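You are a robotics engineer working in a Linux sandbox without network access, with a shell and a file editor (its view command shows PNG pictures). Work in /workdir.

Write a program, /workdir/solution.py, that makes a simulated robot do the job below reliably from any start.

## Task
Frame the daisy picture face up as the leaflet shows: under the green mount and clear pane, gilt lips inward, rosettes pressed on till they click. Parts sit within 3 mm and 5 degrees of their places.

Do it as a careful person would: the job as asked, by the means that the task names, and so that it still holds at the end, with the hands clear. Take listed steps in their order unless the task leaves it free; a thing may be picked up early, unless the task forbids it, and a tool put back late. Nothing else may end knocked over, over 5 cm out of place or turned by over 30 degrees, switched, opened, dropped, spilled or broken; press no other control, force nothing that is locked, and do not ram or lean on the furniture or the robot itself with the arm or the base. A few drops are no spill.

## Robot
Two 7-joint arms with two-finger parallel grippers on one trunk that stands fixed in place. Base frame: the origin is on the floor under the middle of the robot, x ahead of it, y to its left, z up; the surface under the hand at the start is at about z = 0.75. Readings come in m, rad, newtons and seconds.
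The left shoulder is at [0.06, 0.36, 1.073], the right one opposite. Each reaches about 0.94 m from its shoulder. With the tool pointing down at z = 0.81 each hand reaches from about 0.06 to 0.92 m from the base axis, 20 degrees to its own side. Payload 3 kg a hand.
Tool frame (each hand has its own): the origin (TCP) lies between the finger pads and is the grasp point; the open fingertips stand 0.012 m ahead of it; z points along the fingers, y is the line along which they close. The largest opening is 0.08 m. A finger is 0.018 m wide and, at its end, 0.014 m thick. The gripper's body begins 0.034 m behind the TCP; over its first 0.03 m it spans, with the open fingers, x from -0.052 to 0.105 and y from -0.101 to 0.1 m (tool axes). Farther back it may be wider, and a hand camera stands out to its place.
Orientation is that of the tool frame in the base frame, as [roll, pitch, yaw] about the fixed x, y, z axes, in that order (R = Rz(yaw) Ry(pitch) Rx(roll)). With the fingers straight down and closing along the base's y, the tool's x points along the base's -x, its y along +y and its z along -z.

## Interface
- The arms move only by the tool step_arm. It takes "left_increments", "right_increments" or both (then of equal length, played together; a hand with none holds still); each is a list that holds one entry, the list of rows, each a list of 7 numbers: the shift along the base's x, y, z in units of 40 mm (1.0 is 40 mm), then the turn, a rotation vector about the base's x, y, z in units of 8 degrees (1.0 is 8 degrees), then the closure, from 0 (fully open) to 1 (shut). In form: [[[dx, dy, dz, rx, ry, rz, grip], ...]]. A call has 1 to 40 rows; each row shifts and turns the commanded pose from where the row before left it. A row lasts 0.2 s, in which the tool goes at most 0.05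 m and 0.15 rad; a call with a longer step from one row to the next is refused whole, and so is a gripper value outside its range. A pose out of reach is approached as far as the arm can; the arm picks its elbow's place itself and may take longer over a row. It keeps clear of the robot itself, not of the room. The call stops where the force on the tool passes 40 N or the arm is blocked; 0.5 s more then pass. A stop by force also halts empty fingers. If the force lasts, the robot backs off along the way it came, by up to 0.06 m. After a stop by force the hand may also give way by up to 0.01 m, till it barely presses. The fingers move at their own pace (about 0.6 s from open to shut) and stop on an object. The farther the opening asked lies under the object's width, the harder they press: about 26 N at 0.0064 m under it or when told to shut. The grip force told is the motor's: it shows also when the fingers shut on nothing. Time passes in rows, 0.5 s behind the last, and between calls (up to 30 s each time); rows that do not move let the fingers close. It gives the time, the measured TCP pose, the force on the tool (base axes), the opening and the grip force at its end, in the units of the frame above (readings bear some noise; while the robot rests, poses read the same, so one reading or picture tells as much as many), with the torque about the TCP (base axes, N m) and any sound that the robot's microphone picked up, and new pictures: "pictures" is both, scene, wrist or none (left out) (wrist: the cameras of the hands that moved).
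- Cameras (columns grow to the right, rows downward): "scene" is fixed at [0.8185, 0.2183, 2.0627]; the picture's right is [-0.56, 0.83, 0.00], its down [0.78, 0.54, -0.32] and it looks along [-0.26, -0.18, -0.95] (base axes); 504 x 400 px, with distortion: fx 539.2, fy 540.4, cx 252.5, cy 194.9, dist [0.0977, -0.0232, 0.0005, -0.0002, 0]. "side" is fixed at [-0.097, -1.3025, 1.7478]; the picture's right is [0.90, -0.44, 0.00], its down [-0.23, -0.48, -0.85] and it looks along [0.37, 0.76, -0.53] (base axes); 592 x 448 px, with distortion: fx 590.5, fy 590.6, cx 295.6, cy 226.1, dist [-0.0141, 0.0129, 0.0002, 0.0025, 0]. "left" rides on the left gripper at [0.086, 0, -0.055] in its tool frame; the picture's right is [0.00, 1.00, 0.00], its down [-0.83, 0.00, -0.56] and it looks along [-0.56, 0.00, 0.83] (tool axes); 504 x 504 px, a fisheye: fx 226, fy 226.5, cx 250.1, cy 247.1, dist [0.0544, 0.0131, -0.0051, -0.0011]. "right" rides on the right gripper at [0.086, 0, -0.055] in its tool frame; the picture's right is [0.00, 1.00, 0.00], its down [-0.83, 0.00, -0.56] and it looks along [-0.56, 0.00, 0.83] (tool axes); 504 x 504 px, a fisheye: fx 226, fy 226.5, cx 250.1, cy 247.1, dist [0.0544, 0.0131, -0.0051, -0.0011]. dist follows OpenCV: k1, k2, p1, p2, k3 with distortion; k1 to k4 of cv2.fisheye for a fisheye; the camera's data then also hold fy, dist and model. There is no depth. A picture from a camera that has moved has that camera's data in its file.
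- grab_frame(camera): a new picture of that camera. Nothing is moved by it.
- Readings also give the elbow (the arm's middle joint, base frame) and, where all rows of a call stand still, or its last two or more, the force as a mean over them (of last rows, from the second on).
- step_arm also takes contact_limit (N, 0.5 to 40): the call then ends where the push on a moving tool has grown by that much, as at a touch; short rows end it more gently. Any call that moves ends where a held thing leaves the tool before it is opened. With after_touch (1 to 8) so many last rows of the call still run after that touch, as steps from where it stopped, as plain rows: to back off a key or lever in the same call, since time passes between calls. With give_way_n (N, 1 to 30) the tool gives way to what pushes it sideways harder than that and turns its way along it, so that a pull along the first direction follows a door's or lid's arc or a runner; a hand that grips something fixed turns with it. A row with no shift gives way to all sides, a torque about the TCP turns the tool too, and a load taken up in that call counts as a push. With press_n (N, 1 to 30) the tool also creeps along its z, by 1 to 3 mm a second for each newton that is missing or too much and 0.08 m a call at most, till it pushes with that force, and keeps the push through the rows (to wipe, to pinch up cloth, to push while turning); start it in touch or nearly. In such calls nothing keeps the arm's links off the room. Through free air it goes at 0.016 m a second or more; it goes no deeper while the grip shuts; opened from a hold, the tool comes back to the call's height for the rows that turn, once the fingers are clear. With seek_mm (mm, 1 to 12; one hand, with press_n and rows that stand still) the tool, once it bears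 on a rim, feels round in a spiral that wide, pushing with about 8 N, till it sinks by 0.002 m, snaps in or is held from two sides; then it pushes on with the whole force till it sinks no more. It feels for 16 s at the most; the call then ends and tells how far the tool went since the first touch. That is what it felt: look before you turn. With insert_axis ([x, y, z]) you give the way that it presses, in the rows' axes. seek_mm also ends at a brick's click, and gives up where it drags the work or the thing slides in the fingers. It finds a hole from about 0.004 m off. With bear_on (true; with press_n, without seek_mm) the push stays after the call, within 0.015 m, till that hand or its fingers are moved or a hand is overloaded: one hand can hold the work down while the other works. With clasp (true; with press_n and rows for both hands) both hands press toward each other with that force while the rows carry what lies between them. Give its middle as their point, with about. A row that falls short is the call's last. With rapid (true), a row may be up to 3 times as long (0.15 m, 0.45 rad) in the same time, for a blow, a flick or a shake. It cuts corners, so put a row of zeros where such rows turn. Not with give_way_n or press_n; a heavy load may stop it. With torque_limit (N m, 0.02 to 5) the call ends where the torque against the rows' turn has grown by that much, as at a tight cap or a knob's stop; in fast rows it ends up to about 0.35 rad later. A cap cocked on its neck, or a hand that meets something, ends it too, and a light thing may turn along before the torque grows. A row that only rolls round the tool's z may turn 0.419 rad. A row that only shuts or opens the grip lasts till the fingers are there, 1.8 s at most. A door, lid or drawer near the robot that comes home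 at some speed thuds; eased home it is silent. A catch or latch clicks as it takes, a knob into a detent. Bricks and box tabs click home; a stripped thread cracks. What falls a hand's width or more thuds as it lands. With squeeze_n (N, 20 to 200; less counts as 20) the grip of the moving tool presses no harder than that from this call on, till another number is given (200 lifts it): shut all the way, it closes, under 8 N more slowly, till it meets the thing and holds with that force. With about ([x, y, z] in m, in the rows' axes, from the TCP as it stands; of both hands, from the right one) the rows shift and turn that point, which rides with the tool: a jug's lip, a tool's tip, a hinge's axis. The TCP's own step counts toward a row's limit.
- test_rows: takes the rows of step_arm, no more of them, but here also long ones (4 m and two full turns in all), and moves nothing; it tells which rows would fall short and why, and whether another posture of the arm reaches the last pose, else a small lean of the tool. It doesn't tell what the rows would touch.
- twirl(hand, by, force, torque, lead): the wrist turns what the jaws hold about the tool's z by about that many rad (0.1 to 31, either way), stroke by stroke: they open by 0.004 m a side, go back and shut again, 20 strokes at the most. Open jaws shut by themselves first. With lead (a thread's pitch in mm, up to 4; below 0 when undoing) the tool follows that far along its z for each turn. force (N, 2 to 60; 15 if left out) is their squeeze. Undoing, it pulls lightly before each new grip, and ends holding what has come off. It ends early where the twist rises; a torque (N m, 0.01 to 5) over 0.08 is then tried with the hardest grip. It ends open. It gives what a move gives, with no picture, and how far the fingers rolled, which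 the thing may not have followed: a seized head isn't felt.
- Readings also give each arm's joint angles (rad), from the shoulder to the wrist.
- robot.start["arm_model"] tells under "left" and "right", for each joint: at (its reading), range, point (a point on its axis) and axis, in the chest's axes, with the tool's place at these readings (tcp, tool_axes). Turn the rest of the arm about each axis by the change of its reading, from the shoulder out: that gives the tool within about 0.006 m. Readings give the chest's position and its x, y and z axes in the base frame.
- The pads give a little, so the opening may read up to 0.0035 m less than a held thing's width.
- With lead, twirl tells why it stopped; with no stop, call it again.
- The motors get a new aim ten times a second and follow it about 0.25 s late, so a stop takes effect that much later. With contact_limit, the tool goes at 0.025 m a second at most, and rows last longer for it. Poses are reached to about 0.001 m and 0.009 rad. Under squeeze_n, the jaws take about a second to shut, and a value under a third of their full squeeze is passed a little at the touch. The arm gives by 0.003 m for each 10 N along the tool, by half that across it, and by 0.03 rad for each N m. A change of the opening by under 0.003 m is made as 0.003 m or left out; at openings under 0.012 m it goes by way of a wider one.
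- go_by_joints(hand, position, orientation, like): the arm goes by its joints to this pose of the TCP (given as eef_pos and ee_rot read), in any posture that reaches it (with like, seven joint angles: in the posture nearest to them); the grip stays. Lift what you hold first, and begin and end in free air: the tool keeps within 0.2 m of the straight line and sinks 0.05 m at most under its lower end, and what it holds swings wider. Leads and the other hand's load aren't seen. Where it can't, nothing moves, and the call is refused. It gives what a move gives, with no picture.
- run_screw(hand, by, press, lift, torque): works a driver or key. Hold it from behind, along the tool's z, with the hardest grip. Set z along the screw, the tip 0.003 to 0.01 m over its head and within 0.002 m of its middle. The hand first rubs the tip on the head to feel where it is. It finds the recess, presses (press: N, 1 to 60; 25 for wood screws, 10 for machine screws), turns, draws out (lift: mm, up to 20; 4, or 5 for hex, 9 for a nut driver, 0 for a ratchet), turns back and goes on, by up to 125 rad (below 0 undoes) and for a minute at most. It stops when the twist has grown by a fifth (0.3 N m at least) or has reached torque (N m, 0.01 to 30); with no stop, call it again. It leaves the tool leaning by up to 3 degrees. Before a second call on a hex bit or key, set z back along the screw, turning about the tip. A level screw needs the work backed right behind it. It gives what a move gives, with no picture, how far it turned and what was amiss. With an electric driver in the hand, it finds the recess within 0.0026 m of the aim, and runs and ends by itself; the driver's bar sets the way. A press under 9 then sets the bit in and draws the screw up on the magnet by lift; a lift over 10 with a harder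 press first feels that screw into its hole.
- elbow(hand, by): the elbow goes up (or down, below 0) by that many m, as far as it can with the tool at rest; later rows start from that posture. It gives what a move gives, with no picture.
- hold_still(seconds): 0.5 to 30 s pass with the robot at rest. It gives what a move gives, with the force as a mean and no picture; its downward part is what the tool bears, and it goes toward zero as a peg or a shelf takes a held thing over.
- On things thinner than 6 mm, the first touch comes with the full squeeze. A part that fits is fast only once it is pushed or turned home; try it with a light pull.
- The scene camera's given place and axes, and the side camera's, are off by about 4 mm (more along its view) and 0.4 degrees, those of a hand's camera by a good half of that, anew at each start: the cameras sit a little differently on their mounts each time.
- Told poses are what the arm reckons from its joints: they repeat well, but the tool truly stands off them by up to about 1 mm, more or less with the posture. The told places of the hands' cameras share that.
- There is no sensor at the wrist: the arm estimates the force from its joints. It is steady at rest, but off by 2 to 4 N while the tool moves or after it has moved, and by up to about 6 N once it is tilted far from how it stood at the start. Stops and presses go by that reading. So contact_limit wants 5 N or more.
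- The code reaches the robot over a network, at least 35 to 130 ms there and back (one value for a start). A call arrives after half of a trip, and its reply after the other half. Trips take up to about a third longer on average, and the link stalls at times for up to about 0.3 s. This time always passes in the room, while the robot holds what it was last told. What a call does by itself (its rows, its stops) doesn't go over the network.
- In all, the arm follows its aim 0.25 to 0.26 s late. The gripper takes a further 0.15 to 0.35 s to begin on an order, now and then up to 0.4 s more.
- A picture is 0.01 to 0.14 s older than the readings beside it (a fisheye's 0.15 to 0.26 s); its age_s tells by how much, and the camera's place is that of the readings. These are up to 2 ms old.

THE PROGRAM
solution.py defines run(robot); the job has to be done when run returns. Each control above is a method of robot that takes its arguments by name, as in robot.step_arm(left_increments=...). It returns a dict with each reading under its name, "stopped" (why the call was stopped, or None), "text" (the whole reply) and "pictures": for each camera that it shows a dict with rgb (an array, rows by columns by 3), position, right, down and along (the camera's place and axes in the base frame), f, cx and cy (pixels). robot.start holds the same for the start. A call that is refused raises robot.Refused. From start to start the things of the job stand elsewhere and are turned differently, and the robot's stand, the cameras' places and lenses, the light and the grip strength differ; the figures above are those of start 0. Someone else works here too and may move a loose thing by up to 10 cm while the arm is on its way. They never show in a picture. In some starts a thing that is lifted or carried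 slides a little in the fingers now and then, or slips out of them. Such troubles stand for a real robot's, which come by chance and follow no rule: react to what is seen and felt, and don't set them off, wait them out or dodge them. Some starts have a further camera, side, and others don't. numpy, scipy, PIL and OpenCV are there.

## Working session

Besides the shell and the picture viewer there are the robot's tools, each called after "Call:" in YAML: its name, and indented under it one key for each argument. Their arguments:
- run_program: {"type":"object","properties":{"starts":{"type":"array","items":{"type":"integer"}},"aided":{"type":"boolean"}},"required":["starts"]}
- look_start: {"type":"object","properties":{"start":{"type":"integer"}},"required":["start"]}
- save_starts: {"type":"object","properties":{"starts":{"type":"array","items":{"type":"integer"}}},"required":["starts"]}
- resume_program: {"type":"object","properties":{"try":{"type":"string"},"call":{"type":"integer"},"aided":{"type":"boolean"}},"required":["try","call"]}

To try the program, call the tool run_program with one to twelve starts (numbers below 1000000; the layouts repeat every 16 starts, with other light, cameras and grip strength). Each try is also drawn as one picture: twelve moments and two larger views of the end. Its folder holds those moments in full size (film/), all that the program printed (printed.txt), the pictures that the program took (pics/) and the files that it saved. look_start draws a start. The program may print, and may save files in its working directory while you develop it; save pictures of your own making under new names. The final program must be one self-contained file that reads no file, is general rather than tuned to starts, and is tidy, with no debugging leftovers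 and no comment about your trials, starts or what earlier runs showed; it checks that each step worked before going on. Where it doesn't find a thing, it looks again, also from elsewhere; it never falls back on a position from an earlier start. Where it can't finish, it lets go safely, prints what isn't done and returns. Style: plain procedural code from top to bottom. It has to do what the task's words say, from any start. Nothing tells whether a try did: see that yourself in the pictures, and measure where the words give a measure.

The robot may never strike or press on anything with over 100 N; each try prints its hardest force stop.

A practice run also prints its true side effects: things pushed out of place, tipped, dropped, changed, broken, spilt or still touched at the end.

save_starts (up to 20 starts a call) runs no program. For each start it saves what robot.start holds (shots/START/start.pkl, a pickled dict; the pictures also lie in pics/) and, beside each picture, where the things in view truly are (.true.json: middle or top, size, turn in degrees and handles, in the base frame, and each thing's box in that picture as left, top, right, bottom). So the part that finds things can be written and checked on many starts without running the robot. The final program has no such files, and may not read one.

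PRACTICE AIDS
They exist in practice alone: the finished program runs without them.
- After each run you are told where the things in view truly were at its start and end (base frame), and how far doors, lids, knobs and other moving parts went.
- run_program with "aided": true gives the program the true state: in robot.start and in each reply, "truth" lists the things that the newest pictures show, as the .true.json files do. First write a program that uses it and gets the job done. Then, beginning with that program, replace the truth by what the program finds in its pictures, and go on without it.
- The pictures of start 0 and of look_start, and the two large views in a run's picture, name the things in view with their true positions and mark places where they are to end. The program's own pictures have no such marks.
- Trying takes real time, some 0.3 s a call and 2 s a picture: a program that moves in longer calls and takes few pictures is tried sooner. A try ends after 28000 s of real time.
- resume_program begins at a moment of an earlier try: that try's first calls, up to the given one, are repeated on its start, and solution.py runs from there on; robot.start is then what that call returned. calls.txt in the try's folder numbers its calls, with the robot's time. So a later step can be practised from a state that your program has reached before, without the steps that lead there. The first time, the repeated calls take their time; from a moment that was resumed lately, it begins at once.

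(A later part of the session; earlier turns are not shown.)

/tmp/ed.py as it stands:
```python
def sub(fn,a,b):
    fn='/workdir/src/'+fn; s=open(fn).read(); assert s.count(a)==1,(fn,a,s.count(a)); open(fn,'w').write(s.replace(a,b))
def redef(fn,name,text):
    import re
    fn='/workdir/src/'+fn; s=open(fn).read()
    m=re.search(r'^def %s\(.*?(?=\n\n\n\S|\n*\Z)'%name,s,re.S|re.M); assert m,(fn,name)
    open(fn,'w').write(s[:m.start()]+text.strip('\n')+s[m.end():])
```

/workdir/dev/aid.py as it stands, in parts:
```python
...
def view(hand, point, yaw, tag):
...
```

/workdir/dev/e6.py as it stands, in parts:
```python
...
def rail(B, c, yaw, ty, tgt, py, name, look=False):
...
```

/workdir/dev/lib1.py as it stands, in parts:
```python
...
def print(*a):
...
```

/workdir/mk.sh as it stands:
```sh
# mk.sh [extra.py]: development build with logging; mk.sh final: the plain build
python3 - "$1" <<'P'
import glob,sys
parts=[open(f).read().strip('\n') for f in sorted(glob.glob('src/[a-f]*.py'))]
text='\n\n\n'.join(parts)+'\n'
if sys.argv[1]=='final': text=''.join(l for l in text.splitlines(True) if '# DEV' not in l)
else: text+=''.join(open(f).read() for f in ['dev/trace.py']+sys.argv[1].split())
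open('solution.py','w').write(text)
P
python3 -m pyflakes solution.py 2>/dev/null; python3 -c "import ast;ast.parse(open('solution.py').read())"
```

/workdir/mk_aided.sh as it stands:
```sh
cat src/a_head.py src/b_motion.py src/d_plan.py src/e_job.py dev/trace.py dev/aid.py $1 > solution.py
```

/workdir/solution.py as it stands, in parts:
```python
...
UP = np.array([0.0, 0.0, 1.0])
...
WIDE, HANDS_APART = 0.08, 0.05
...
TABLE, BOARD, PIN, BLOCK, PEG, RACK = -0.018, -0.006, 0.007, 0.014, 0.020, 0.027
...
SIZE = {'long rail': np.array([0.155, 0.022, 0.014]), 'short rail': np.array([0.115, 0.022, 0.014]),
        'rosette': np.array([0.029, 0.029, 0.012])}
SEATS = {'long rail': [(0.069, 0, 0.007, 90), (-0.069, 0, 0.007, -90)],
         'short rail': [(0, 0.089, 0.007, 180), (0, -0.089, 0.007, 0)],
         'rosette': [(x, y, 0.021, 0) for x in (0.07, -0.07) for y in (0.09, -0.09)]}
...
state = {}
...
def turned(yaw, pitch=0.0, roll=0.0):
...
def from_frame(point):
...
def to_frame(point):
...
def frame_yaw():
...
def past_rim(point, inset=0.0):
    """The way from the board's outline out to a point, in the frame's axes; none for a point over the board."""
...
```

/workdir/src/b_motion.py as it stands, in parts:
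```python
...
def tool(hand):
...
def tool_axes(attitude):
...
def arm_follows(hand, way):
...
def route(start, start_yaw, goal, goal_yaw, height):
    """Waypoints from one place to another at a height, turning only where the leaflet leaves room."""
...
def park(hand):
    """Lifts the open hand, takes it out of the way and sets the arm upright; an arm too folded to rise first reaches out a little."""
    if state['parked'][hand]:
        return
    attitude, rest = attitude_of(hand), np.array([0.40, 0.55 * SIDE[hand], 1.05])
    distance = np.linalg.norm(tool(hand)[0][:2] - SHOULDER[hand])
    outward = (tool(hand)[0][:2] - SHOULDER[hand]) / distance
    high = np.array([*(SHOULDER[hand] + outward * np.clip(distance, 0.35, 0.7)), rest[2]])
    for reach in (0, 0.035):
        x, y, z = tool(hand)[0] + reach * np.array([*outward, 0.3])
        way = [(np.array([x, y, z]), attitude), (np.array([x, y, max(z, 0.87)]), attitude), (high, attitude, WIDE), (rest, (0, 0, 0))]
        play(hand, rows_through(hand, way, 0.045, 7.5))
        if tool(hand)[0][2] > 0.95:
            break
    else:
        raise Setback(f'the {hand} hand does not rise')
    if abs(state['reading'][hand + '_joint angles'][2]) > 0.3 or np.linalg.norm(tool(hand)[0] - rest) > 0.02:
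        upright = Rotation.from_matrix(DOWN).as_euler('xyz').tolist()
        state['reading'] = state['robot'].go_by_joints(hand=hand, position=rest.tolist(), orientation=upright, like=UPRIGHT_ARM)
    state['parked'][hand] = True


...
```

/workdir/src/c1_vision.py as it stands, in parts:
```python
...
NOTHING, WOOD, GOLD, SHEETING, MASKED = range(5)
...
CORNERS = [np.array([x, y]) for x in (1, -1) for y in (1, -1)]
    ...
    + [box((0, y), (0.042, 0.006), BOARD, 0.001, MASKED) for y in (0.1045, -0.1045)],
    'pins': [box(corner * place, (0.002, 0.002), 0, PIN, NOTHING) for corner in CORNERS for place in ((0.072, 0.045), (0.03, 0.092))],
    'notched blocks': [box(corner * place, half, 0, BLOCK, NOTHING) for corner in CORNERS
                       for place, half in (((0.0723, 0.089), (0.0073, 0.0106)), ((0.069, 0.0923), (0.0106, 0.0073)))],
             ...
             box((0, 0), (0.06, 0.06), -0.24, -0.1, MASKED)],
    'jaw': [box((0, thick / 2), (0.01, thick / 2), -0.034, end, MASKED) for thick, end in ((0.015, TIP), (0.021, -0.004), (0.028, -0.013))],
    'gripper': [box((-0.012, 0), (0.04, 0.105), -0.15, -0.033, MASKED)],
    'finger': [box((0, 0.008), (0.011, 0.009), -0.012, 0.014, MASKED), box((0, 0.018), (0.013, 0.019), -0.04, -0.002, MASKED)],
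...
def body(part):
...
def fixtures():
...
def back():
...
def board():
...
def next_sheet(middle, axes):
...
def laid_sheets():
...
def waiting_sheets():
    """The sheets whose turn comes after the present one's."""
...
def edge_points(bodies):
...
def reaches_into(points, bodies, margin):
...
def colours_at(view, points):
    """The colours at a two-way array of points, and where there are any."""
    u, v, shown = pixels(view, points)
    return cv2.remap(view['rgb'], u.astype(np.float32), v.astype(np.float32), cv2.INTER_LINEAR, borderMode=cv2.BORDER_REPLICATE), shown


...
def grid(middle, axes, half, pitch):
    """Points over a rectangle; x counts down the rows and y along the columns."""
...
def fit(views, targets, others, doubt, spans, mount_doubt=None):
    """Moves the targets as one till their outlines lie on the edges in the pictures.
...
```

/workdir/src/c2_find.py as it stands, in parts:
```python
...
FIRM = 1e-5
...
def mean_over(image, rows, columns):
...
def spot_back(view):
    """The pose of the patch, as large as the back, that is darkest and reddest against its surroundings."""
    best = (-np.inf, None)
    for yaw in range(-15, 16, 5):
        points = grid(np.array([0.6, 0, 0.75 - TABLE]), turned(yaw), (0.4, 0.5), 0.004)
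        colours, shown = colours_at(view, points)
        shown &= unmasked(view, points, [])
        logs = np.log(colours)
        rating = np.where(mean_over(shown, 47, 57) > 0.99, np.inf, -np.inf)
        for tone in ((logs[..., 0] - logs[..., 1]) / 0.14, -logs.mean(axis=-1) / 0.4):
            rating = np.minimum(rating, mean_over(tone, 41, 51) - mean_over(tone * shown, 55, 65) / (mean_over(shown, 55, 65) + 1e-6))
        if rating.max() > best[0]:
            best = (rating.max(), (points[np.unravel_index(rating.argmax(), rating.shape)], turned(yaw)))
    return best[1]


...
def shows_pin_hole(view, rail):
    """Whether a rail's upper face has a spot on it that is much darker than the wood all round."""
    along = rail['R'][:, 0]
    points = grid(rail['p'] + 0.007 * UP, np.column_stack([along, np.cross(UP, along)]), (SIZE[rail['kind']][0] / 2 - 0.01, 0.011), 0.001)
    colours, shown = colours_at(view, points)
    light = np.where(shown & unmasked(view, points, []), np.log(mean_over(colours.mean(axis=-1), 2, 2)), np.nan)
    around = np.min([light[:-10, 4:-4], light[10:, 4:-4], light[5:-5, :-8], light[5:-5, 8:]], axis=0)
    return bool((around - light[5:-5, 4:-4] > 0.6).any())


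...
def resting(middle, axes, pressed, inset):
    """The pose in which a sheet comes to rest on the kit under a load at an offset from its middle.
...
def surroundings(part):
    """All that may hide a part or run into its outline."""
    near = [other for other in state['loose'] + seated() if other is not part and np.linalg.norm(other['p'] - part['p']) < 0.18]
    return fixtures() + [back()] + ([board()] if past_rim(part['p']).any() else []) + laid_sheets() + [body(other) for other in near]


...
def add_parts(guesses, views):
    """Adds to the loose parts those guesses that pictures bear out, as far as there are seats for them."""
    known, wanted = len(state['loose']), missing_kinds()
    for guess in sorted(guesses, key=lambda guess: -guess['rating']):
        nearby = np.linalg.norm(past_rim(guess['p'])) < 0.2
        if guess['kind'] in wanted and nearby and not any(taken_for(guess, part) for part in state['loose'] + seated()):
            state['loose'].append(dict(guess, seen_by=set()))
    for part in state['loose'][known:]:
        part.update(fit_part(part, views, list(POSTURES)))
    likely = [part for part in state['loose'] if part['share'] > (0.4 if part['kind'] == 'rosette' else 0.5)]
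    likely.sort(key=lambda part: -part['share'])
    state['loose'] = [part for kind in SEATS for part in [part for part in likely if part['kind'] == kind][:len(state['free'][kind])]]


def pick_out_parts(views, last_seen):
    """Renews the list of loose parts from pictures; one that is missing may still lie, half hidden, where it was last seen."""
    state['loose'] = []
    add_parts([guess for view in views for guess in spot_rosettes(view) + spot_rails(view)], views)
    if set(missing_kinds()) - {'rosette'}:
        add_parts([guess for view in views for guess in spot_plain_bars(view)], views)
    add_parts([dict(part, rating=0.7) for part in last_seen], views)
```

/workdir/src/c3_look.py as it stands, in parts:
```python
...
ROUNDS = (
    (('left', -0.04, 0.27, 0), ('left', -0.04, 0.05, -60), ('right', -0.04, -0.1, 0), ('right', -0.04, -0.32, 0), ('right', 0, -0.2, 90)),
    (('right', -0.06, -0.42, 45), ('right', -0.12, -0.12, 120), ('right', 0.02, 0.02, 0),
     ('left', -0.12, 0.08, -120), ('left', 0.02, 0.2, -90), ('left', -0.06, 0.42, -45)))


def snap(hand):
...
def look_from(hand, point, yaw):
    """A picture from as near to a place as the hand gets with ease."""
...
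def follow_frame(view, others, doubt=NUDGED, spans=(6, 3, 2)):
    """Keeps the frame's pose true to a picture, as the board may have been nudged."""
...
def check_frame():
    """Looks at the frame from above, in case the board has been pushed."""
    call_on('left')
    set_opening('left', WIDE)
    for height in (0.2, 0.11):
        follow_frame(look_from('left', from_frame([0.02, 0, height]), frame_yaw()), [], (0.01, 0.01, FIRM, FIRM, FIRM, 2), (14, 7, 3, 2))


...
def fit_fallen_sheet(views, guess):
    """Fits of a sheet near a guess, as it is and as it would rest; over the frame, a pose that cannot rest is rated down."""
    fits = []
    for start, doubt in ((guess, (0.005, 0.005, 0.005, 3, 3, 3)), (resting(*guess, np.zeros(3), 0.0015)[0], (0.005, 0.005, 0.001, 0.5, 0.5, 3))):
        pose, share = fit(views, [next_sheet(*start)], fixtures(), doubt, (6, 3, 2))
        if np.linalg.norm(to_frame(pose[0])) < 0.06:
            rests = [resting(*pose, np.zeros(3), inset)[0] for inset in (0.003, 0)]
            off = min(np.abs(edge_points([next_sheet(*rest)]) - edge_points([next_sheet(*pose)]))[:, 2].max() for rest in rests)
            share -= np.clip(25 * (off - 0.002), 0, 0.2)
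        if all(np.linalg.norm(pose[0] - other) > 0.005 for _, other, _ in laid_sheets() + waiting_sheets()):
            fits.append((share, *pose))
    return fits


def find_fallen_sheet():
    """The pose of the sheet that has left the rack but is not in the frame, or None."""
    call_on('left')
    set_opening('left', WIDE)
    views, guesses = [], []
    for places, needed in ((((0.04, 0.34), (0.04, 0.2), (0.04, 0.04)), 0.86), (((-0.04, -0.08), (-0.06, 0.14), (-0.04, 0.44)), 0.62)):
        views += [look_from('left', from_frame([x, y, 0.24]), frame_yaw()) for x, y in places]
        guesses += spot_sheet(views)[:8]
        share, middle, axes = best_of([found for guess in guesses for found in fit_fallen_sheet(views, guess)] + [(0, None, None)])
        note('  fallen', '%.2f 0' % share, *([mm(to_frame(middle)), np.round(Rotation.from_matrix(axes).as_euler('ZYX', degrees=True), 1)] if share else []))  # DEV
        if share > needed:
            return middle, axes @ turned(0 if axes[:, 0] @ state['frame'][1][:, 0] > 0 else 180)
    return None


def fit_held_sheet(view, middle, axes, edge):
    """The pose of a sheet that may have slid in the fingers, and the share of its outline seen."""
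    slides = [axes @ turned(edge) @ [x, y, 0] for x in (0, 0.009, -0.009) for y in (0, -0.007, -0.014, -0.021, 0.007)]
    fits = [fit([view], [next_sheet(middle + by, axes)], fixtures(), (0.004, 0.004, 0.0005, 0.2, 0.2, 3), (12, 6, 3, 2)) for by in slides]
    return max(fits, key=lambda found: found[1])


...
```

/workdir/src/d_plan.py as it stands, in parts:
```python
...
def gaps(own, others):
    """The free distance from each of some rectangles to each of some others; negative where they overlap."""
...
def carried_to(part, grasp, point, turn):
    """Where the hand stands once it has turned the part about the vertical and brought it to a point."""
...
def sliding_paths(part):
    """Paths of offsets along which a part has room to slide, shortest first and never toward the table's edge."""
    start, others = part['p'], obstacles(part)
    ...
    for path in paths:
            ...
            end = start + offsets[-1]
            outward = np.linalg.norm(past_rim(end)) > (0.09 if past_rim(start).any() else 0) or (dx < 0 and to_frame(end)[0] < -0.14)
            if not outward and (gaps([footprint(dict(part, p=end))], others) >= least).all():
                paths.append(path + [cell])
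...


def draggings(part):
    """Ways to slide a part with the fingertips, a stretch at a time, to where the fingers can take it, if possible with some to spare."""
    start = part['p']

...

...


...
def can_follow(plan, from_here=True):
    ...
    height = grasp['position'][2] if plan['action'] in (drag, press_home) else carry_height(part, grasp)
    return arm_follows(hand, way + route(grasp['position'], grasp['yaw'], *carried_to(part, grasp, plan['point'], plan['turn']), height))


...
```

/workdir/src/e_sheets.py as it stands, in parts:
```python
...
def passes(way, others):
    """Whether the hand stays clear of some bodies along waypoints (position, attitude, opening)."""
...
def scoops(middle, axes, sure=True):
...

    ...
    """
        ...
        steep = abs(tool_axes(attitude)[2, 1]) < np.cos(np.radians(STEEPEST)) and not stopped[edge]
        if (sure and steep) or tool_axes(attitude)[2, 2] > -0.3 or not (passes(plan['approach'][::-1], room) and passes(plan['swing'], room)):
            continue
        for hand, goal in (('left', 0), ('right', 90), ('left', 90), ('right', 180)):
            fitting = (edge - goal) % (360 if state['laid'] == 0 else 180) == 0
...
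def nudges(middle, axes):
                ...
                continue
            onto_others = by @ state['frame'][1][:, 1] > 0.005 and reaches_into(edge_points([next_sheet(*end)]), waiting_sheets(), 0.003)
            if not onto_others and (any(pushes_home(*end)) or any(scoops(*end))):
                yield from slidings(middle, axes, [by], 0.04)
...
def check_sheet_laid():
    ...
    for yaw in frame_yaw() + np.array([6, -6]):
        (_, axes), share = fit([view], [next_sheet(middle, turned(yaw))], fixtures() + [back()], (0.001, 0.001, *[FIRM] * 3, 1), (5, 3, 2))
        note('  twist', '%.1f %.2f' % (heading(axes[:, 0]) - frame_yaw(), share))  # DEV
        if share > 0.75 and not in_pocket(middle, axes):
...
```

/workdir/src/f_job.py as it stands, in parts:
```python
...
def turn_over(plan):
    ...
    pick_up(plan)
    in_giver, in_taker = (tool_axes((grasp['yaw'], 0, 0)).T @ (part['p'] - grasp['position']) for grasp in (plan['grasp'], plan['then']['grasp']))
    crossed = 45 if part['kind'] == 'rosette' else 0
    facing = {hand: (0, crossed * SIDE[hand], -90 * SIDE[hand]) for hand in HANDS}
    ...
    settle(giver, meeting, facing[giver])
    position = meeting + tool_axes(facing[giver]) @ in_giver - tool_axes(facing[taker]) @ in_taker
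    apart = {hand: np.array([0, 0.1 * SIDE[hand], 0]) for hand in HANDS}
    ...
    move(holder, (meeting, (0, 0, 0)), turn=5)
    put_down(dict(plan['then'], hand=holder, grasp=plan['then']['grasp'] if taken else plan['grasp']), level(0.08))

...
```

```bash
cd /workdir && python3 - <<'E'
exec(open('/tmp/ed.py').read())
sub('b_motion.py','''    """Lifts the open hand, takes it out of the way and sets the arm upright; an arm too folded to rise first reaches out a little."""''',
'''    """Lifts the open hand, takes it out of the way and sets the arm upright; a tightly folded arm first reaches out."""''')
sub('b_motion.py','''        x, y, z = tool(hand)[0] + reach * np.array([*outward, 0.3])
        way = [(np.array([x, y, z]), attitude), (np.array([x, y, max(z, 0.87)]), attitude), (high, attitude, WIDE), (rest, (0, 0, 0))]
''','''        low = tool(hand)[0] + reach * np.array([*outward, 0.3])
        way = [(low, attitude), (low + max(0.87 - low[2], 0) * UP, attitude), (high, attitude, WIDE), (rest, (0, 0, 0))]
''')
sub('c1_vision.py',"0, PIN, NOTHING) for corner in CORNERS for place in","0, PIN, NOTHING) for corner in CORNERS\n             for place in")
sub('c1_vision.py',"-0.034, end, MASKED) for thick, end in","-0.034, end, MASKED)\n            for thick, end in")
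sub('c1_vision.py',"cv2.remap(view['rgb'], u.astype(np.float32), v.astype(np.float32), cv2","cv2.remap(view['rgb'], np.float32(u), np.float32(v), cv2")
sub('c2_find.py',"""            rating = np.minimum(rating, mean_over(tone, 41, 51) - mean_over(tone * shown, 55, 65) / (mean_over(shown, 55, 65) + 1e-6))
""","""            around = mean_over(tone * shown, 55, 65) / (mean_over(shown, 55, 65) + 1e-6)
            rating = np.minimum(rating, mean_over(tone, 41, 51) - around)
""")
sub('c2_find.py',"""    along = rail['R'][:, 0]
    points = grid(rail['p'] + 0.007 * UP, np.column_stack([along, np.cross(UP, along)]), (SIZE[rail['kind']][0] / 2 - 0.01, 0.011), 0.001)
""","""    along, half = rail['R'][:, 0], SIZE[rail['kind']][:2] / 2 - (0.01, 0)
    points = grid(rail['p'] + 0.007 * UP, np.column_stack([along, np.cross(UP, along)]), half, 0.001)
""")
sub('c2_find.py',"""    return fixtures() + [back()] + ([board()] if past_rim(part['p']).any() else []) + laid_sheets() + [body(other) for other in near]
""","""    rim = [board()] if past_rim(part['p']).any() else []
    return fixtures() + [back()] + rim + laid_sheets() + [body(other) for other in near]
""")
sub('c2_find.py',"""    state['loose'] = [part for kind in SEATS for part in [part for part in likely if part['kind'] == kind][:len(state['free'][kind])]]
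""","""    state['loose'] = []
    for kind, seats in state['free'].items():
        state['loose'] += [part for part in likely if part['kind'] == kind][:len(seats)]
""")
sub('c3_look.py',"""    (('left', -0.04, 0.27, 0), ('left', -0.04, 0.05, -60), ('right', -0.04, -0.1, 0), ('right', -0.04, -0.32, 0), ('right', 0, -0.2, 90)),
""","""    (('left', -0.04, 0.27, 0), ('left', -0.04, 0.05, -60),
     ('right', -0.04, -0.1, 0), ('right', -0.04, -0.32, 0), ('right', 0, -0.2, 90)),
""")
sub('c3_look.py',"""        follow_frame(look_from('left', from_frame([0.02, 0, height]), frame_yaw()), [], (0.01""","""        view = look_from('left', from_frame([0.02, 0, height]), frame_yaw())
        follow_frame(view, [], (0.01""")
sub('c3_look.py',"""    fits = []
    for start, doubt in ((guess, (0.005, 0.005, 0.005, 3, 3, 3)), (resting(*guess, np.zeros(3), 0.0015)[0], (0.005, 0.005, 0.001, 0.5, 0.5, 3))):
""","""    fits, at_rest = [], resting(*guess, np.zeros(3), 0.0015)[0]
    for start, doubt in ((guess, (0.005, 0.005, 0.005, 3, 3, 3)), (at_rest, (0.005, 0.005, 0.001, 0.5, 0.5, 3))):
""")
sub('c3_look.py',"""    for places, needed in ((((0.04, 0.34), (0.04, 0.2), (0.04, 0.04)), 0.86), (((-0.04, -0.08), (-0.06, 0.14), (-0.04, 0.44)), 0.62)):
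""","""    for places, needed in zip(SHEET_ROUNDS, (0.86, 0.62)):
""")
sub('c3_look.py',"""('left', -0.06, 0.42, -45)))
""","""('left', -0.06, 0.42, -45)))
SHEET_ROUNDS = (((0.04, 0.34), (0.04, 0.2), (0.04, 0.04)), ((-0.04, -0.08), (-0.06, 0.14), (-0.04, 0.44)))
""")
sub('c3_look.py',"""    fits = [fit([view], [next_sheet(middle + by, axes)], fixtures(), (0.004, 0.004, 0.0005, 0.2, 0.2, 3), (12, 6, 3, 2)) for by in slides]
""","""    doubt = (0.004, 0.004, 0.0005, 0.2, 0.2, 3)
    fits = [fit([view], [next_sheet(middle + by, axes)], fixtures(), doubt, (12, 6, 3, 2)) for by in slides]
""")
sub('d_plan.py',"""            outward = np.linalg.norm(past_rim(end)) > (0.09 if past_rim(start).any() else 0) or (dx < 0 and to_frame(end)[0] < -0.14)
            if not outward and (gaps(""","""            strays = np.linalg.norm(past_rim(end)) > (0.09 if past_rim(start).any() else 0)
            toward_edge = dx < 0 and to_frame(end)[0] < -0.14
            if not strays and not toward_edge and (gaps(""")
sub('d_plan.py',"to where the fingers can take it, if possible with some to spare.","to where it can be taken, if possible with some to spare.")
sub('d_plan.py',"""    return arm_follows(hand, way + route(grasp['position'], grasp['yaw'], *carried_to(part, grasp, plan['point'], plan['turn']), height))
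""","""    way += route(grasp['position'], grasp['yaw'], *carried_to(part, grasp, plan['point'], plan['turn']), height)
    return arm_follows(hand, way)
""")
sub('e_sheets.py',"""        if (sure and steep) or tool_axes(attitude)[2, 2] > -0.3 or not (passes(plan['approach'][::-1], room) and passes(plan['swing'], room)):
            continue
""","""        if (sure and steep) or tool_axes(attitude)[2, 2] > -0.3:
            continue
        if not (passes(plan['approach'][::-1], room) and passes(plan['swing'], room)):
            continue
""")
sub('e_sheets.py',"""            onto_others = by @ state['frame'][1][:, 1] > 0.005 and reaches_into(edge_points([next_sheet(*end)]), waiting_sheets(), 0.003)
""","""            toward_rack = by @ state['frame'][1][:, 1] > 0.005
            onto_others = toward_rack and reaches_into(edge_points([next_sheet(*end)]), waiting_sheets(), 0.003)
""")
sub('e_sheets.py',"""        (_, axes), share = fit([view], [next_sheet(middle, turned(yaw))], fixtures() + [back()], (0.001, 0.001, *[FIRM] * 3, 1), (5, 3, 2))
""","""        sheet = next_sheet(middle, turned(yaw))
        (_, axes), share = fit([view], [sheet], fixtures() + [back()], (0.001, 0.001, FIRM, FIRM, FIRM, 1), (5, 3, 2))
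""")
sub('f_job.py',"""    in_giver, in_taker = (tool_axes((grasp['yaw'], 0, 0)).T @ (part['p'] - grasp['position']) for grasp in (plan['grasp'], plan['then']['grasp']))
""","""    holds = {giver: plan['grasp'], taker: plan['then']['grasp']}
    offsets = {hand: tool_axes((grasp['yaw'], 0, 0)).T @ (part['p'] - grasp['position']) for hand, grasp in holds.items()}
""")
sub('f_job.py',"tool_axes(facing[giver]) @ in_giver - tool_axes(facing[taker]) @ in_taker","tool_axes(facing[giver]) @ offsets[giver] - tool_axes(facing[taker]) @ offsets[taker]")
sub('f_job.py',"grasp=plan['then']['grasp'] if taken else plan['grasp'])","grasp=holds[holder])")
E
cat > dev/lint.py <<'E'
import ast,builtins,symtable,re
src=open('solution.py').read(); top=symtable.symtable(src,'s','exec')
defined={s.get_name() for s in top.get_symbols() if s.is_assigned() or s.is_imported() or s.is_namespace()}
used=set()
def walk(t):
    for s in t.get_symbols():
        if s.is_referenced() and (s.is_global() or t is top): used.add(s.get_name())
        if t is not top and t.get_type()=='function' and s.is_local() and not s.is_referenced() and not s.get_name().startswith(('_','.')) and not any(s.get_name() in c.get_identifiers() for c in t.get_children()): print('unused local',t.get_name(),s.get_name())
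        if t is not top and s.is_local() and s.get_name() in defined: print('shadows',t.get_name(),s.get_name())
    for c in t.get_children(): walk(c)
walk(top)
print('undefined',used-defined-set(dir(builtins))); print('unused',defined-used)
print([l for l in src.split('\n') if re.search(r'debug|DEV|note\(|mm\(|\bopen\(|truth',l)])
E
sh mk.sh final; awk 'length>132{print FNR": "length": "$0}' solution.py; python3 dev/lint.py
```

```text
shadows rows_through shift
shadows clear_of_leaflet x
shadows clear_of_leaflet y
unused local prism start
shadows prism corner
shadows prism side
shadows box half
unused local drum middle
unused local drum radius
unused local rail_shape length
unused local fingers_at shape
unused local fingers_at position
unused local fingers_at axes
unused local fingers_at opening
shadows fingers_at side
shadows grid half
shadows grid x
shadows grid y
unused local trace_edges bodies
unused local fit others
unused local fit moved
shadows fit place
shadows motion shift
unused local bars_in middle
unused local bars_in yaw
unused local bars_in turn
shadows bars_in half
shadows spot_rails side
unused local spot_rosettes points
shadows shows_pin_hole half
unused local round_sheet inset
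unused local round_sheet along
shadows resting corner
shadows unlikeliness x
shadows unlikeliness y
unused local fit_part point
unused local fit_part axes
unused local add_parts kind
shadows find_frame x
shadows find_frame y
unused local follow_frame by
unused local follow_frame turn
shadows find_racked_sheet x
shadows find_racked_sheet y
shadows find_fallen_sheet x
shadows find_fallen_sheet y
unused local fit_held_sheet view
unused local fit_held_sheet middle
unused local fit_held_sheet axes
unused local fit_held_sheet edge
unused local fit_held_sheet doubt
shadows fit_held_sheet x
shadows fit_held_sheet y
shadows look_at_held_sheet x
shadows survey x
shadows survey y
shadows look_at_held half
shadows rectangle half
shadows heights_at half
unused local obstacles but
shadows obstacles x
shadows obstacles y
shadows obstacles half
shadows hand_fits camera
unused local grasps across
shadows grasps side
shadows free_spots x
shadows free_spots y
shadows free_spots half
shadows strokes place
shadows genexpr place
shadows sliding_paths end
shadows sliding_paths x
shadows sliding_paths y
shadows over_pocket x
shadows over_pocket y
shadows over_pocket corner
shadows pose x
shadows pose y
shadows passes end
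shadows scoops laying
unused local lies_flat top
shadows lies_flat x
shadows lies_flat y
shadows pushes_home end
shadows nudges end
unused local turn_over crossed
shadows lower_rail end
undefined set()
unused {'BAND', 'run', 'PIN'}
[]
```

```bash
cd /workdir && python3 - <<'E'
exec(open('/tmp/ed.py').read())
import re
def rename(fn,func,a,b):
    s=open('/workdir/src/'+fn).read(); m=re.search(r'^def %s\(.*?(?=\n\n\n\S|\n*\Z)'%func,s,re.S|re.M)
    body=m.group(0); parts=re.split(r'(""".*?""")',body,flags=re.S)
    redef(fn,func,''.join(p if p.startswith('"""') else re.sub(r'\b%s\b'%a,b,p) for p in parts))
rename('b_motion.py','rows_through','shift','stretch')
rename('c1_vision.py','fit','shift','offset')
rename('d_plan.py','hand_fits','camera','nose')
rename('e_sheets.py','scoops','laying','onward')
E
sh mk.sh final; python3 dev/lint.py | grep -v "unused local\| x$\| y$\|half\|side\|end$\|corner\|place"; awk 'length>132' solution.py; cp solution.py old/final_061.py; cp -r src old/src_061; sh mk.sh
```

```text
undefined set()
unused {'BAND', 'run', 'PIN'}
[]
```

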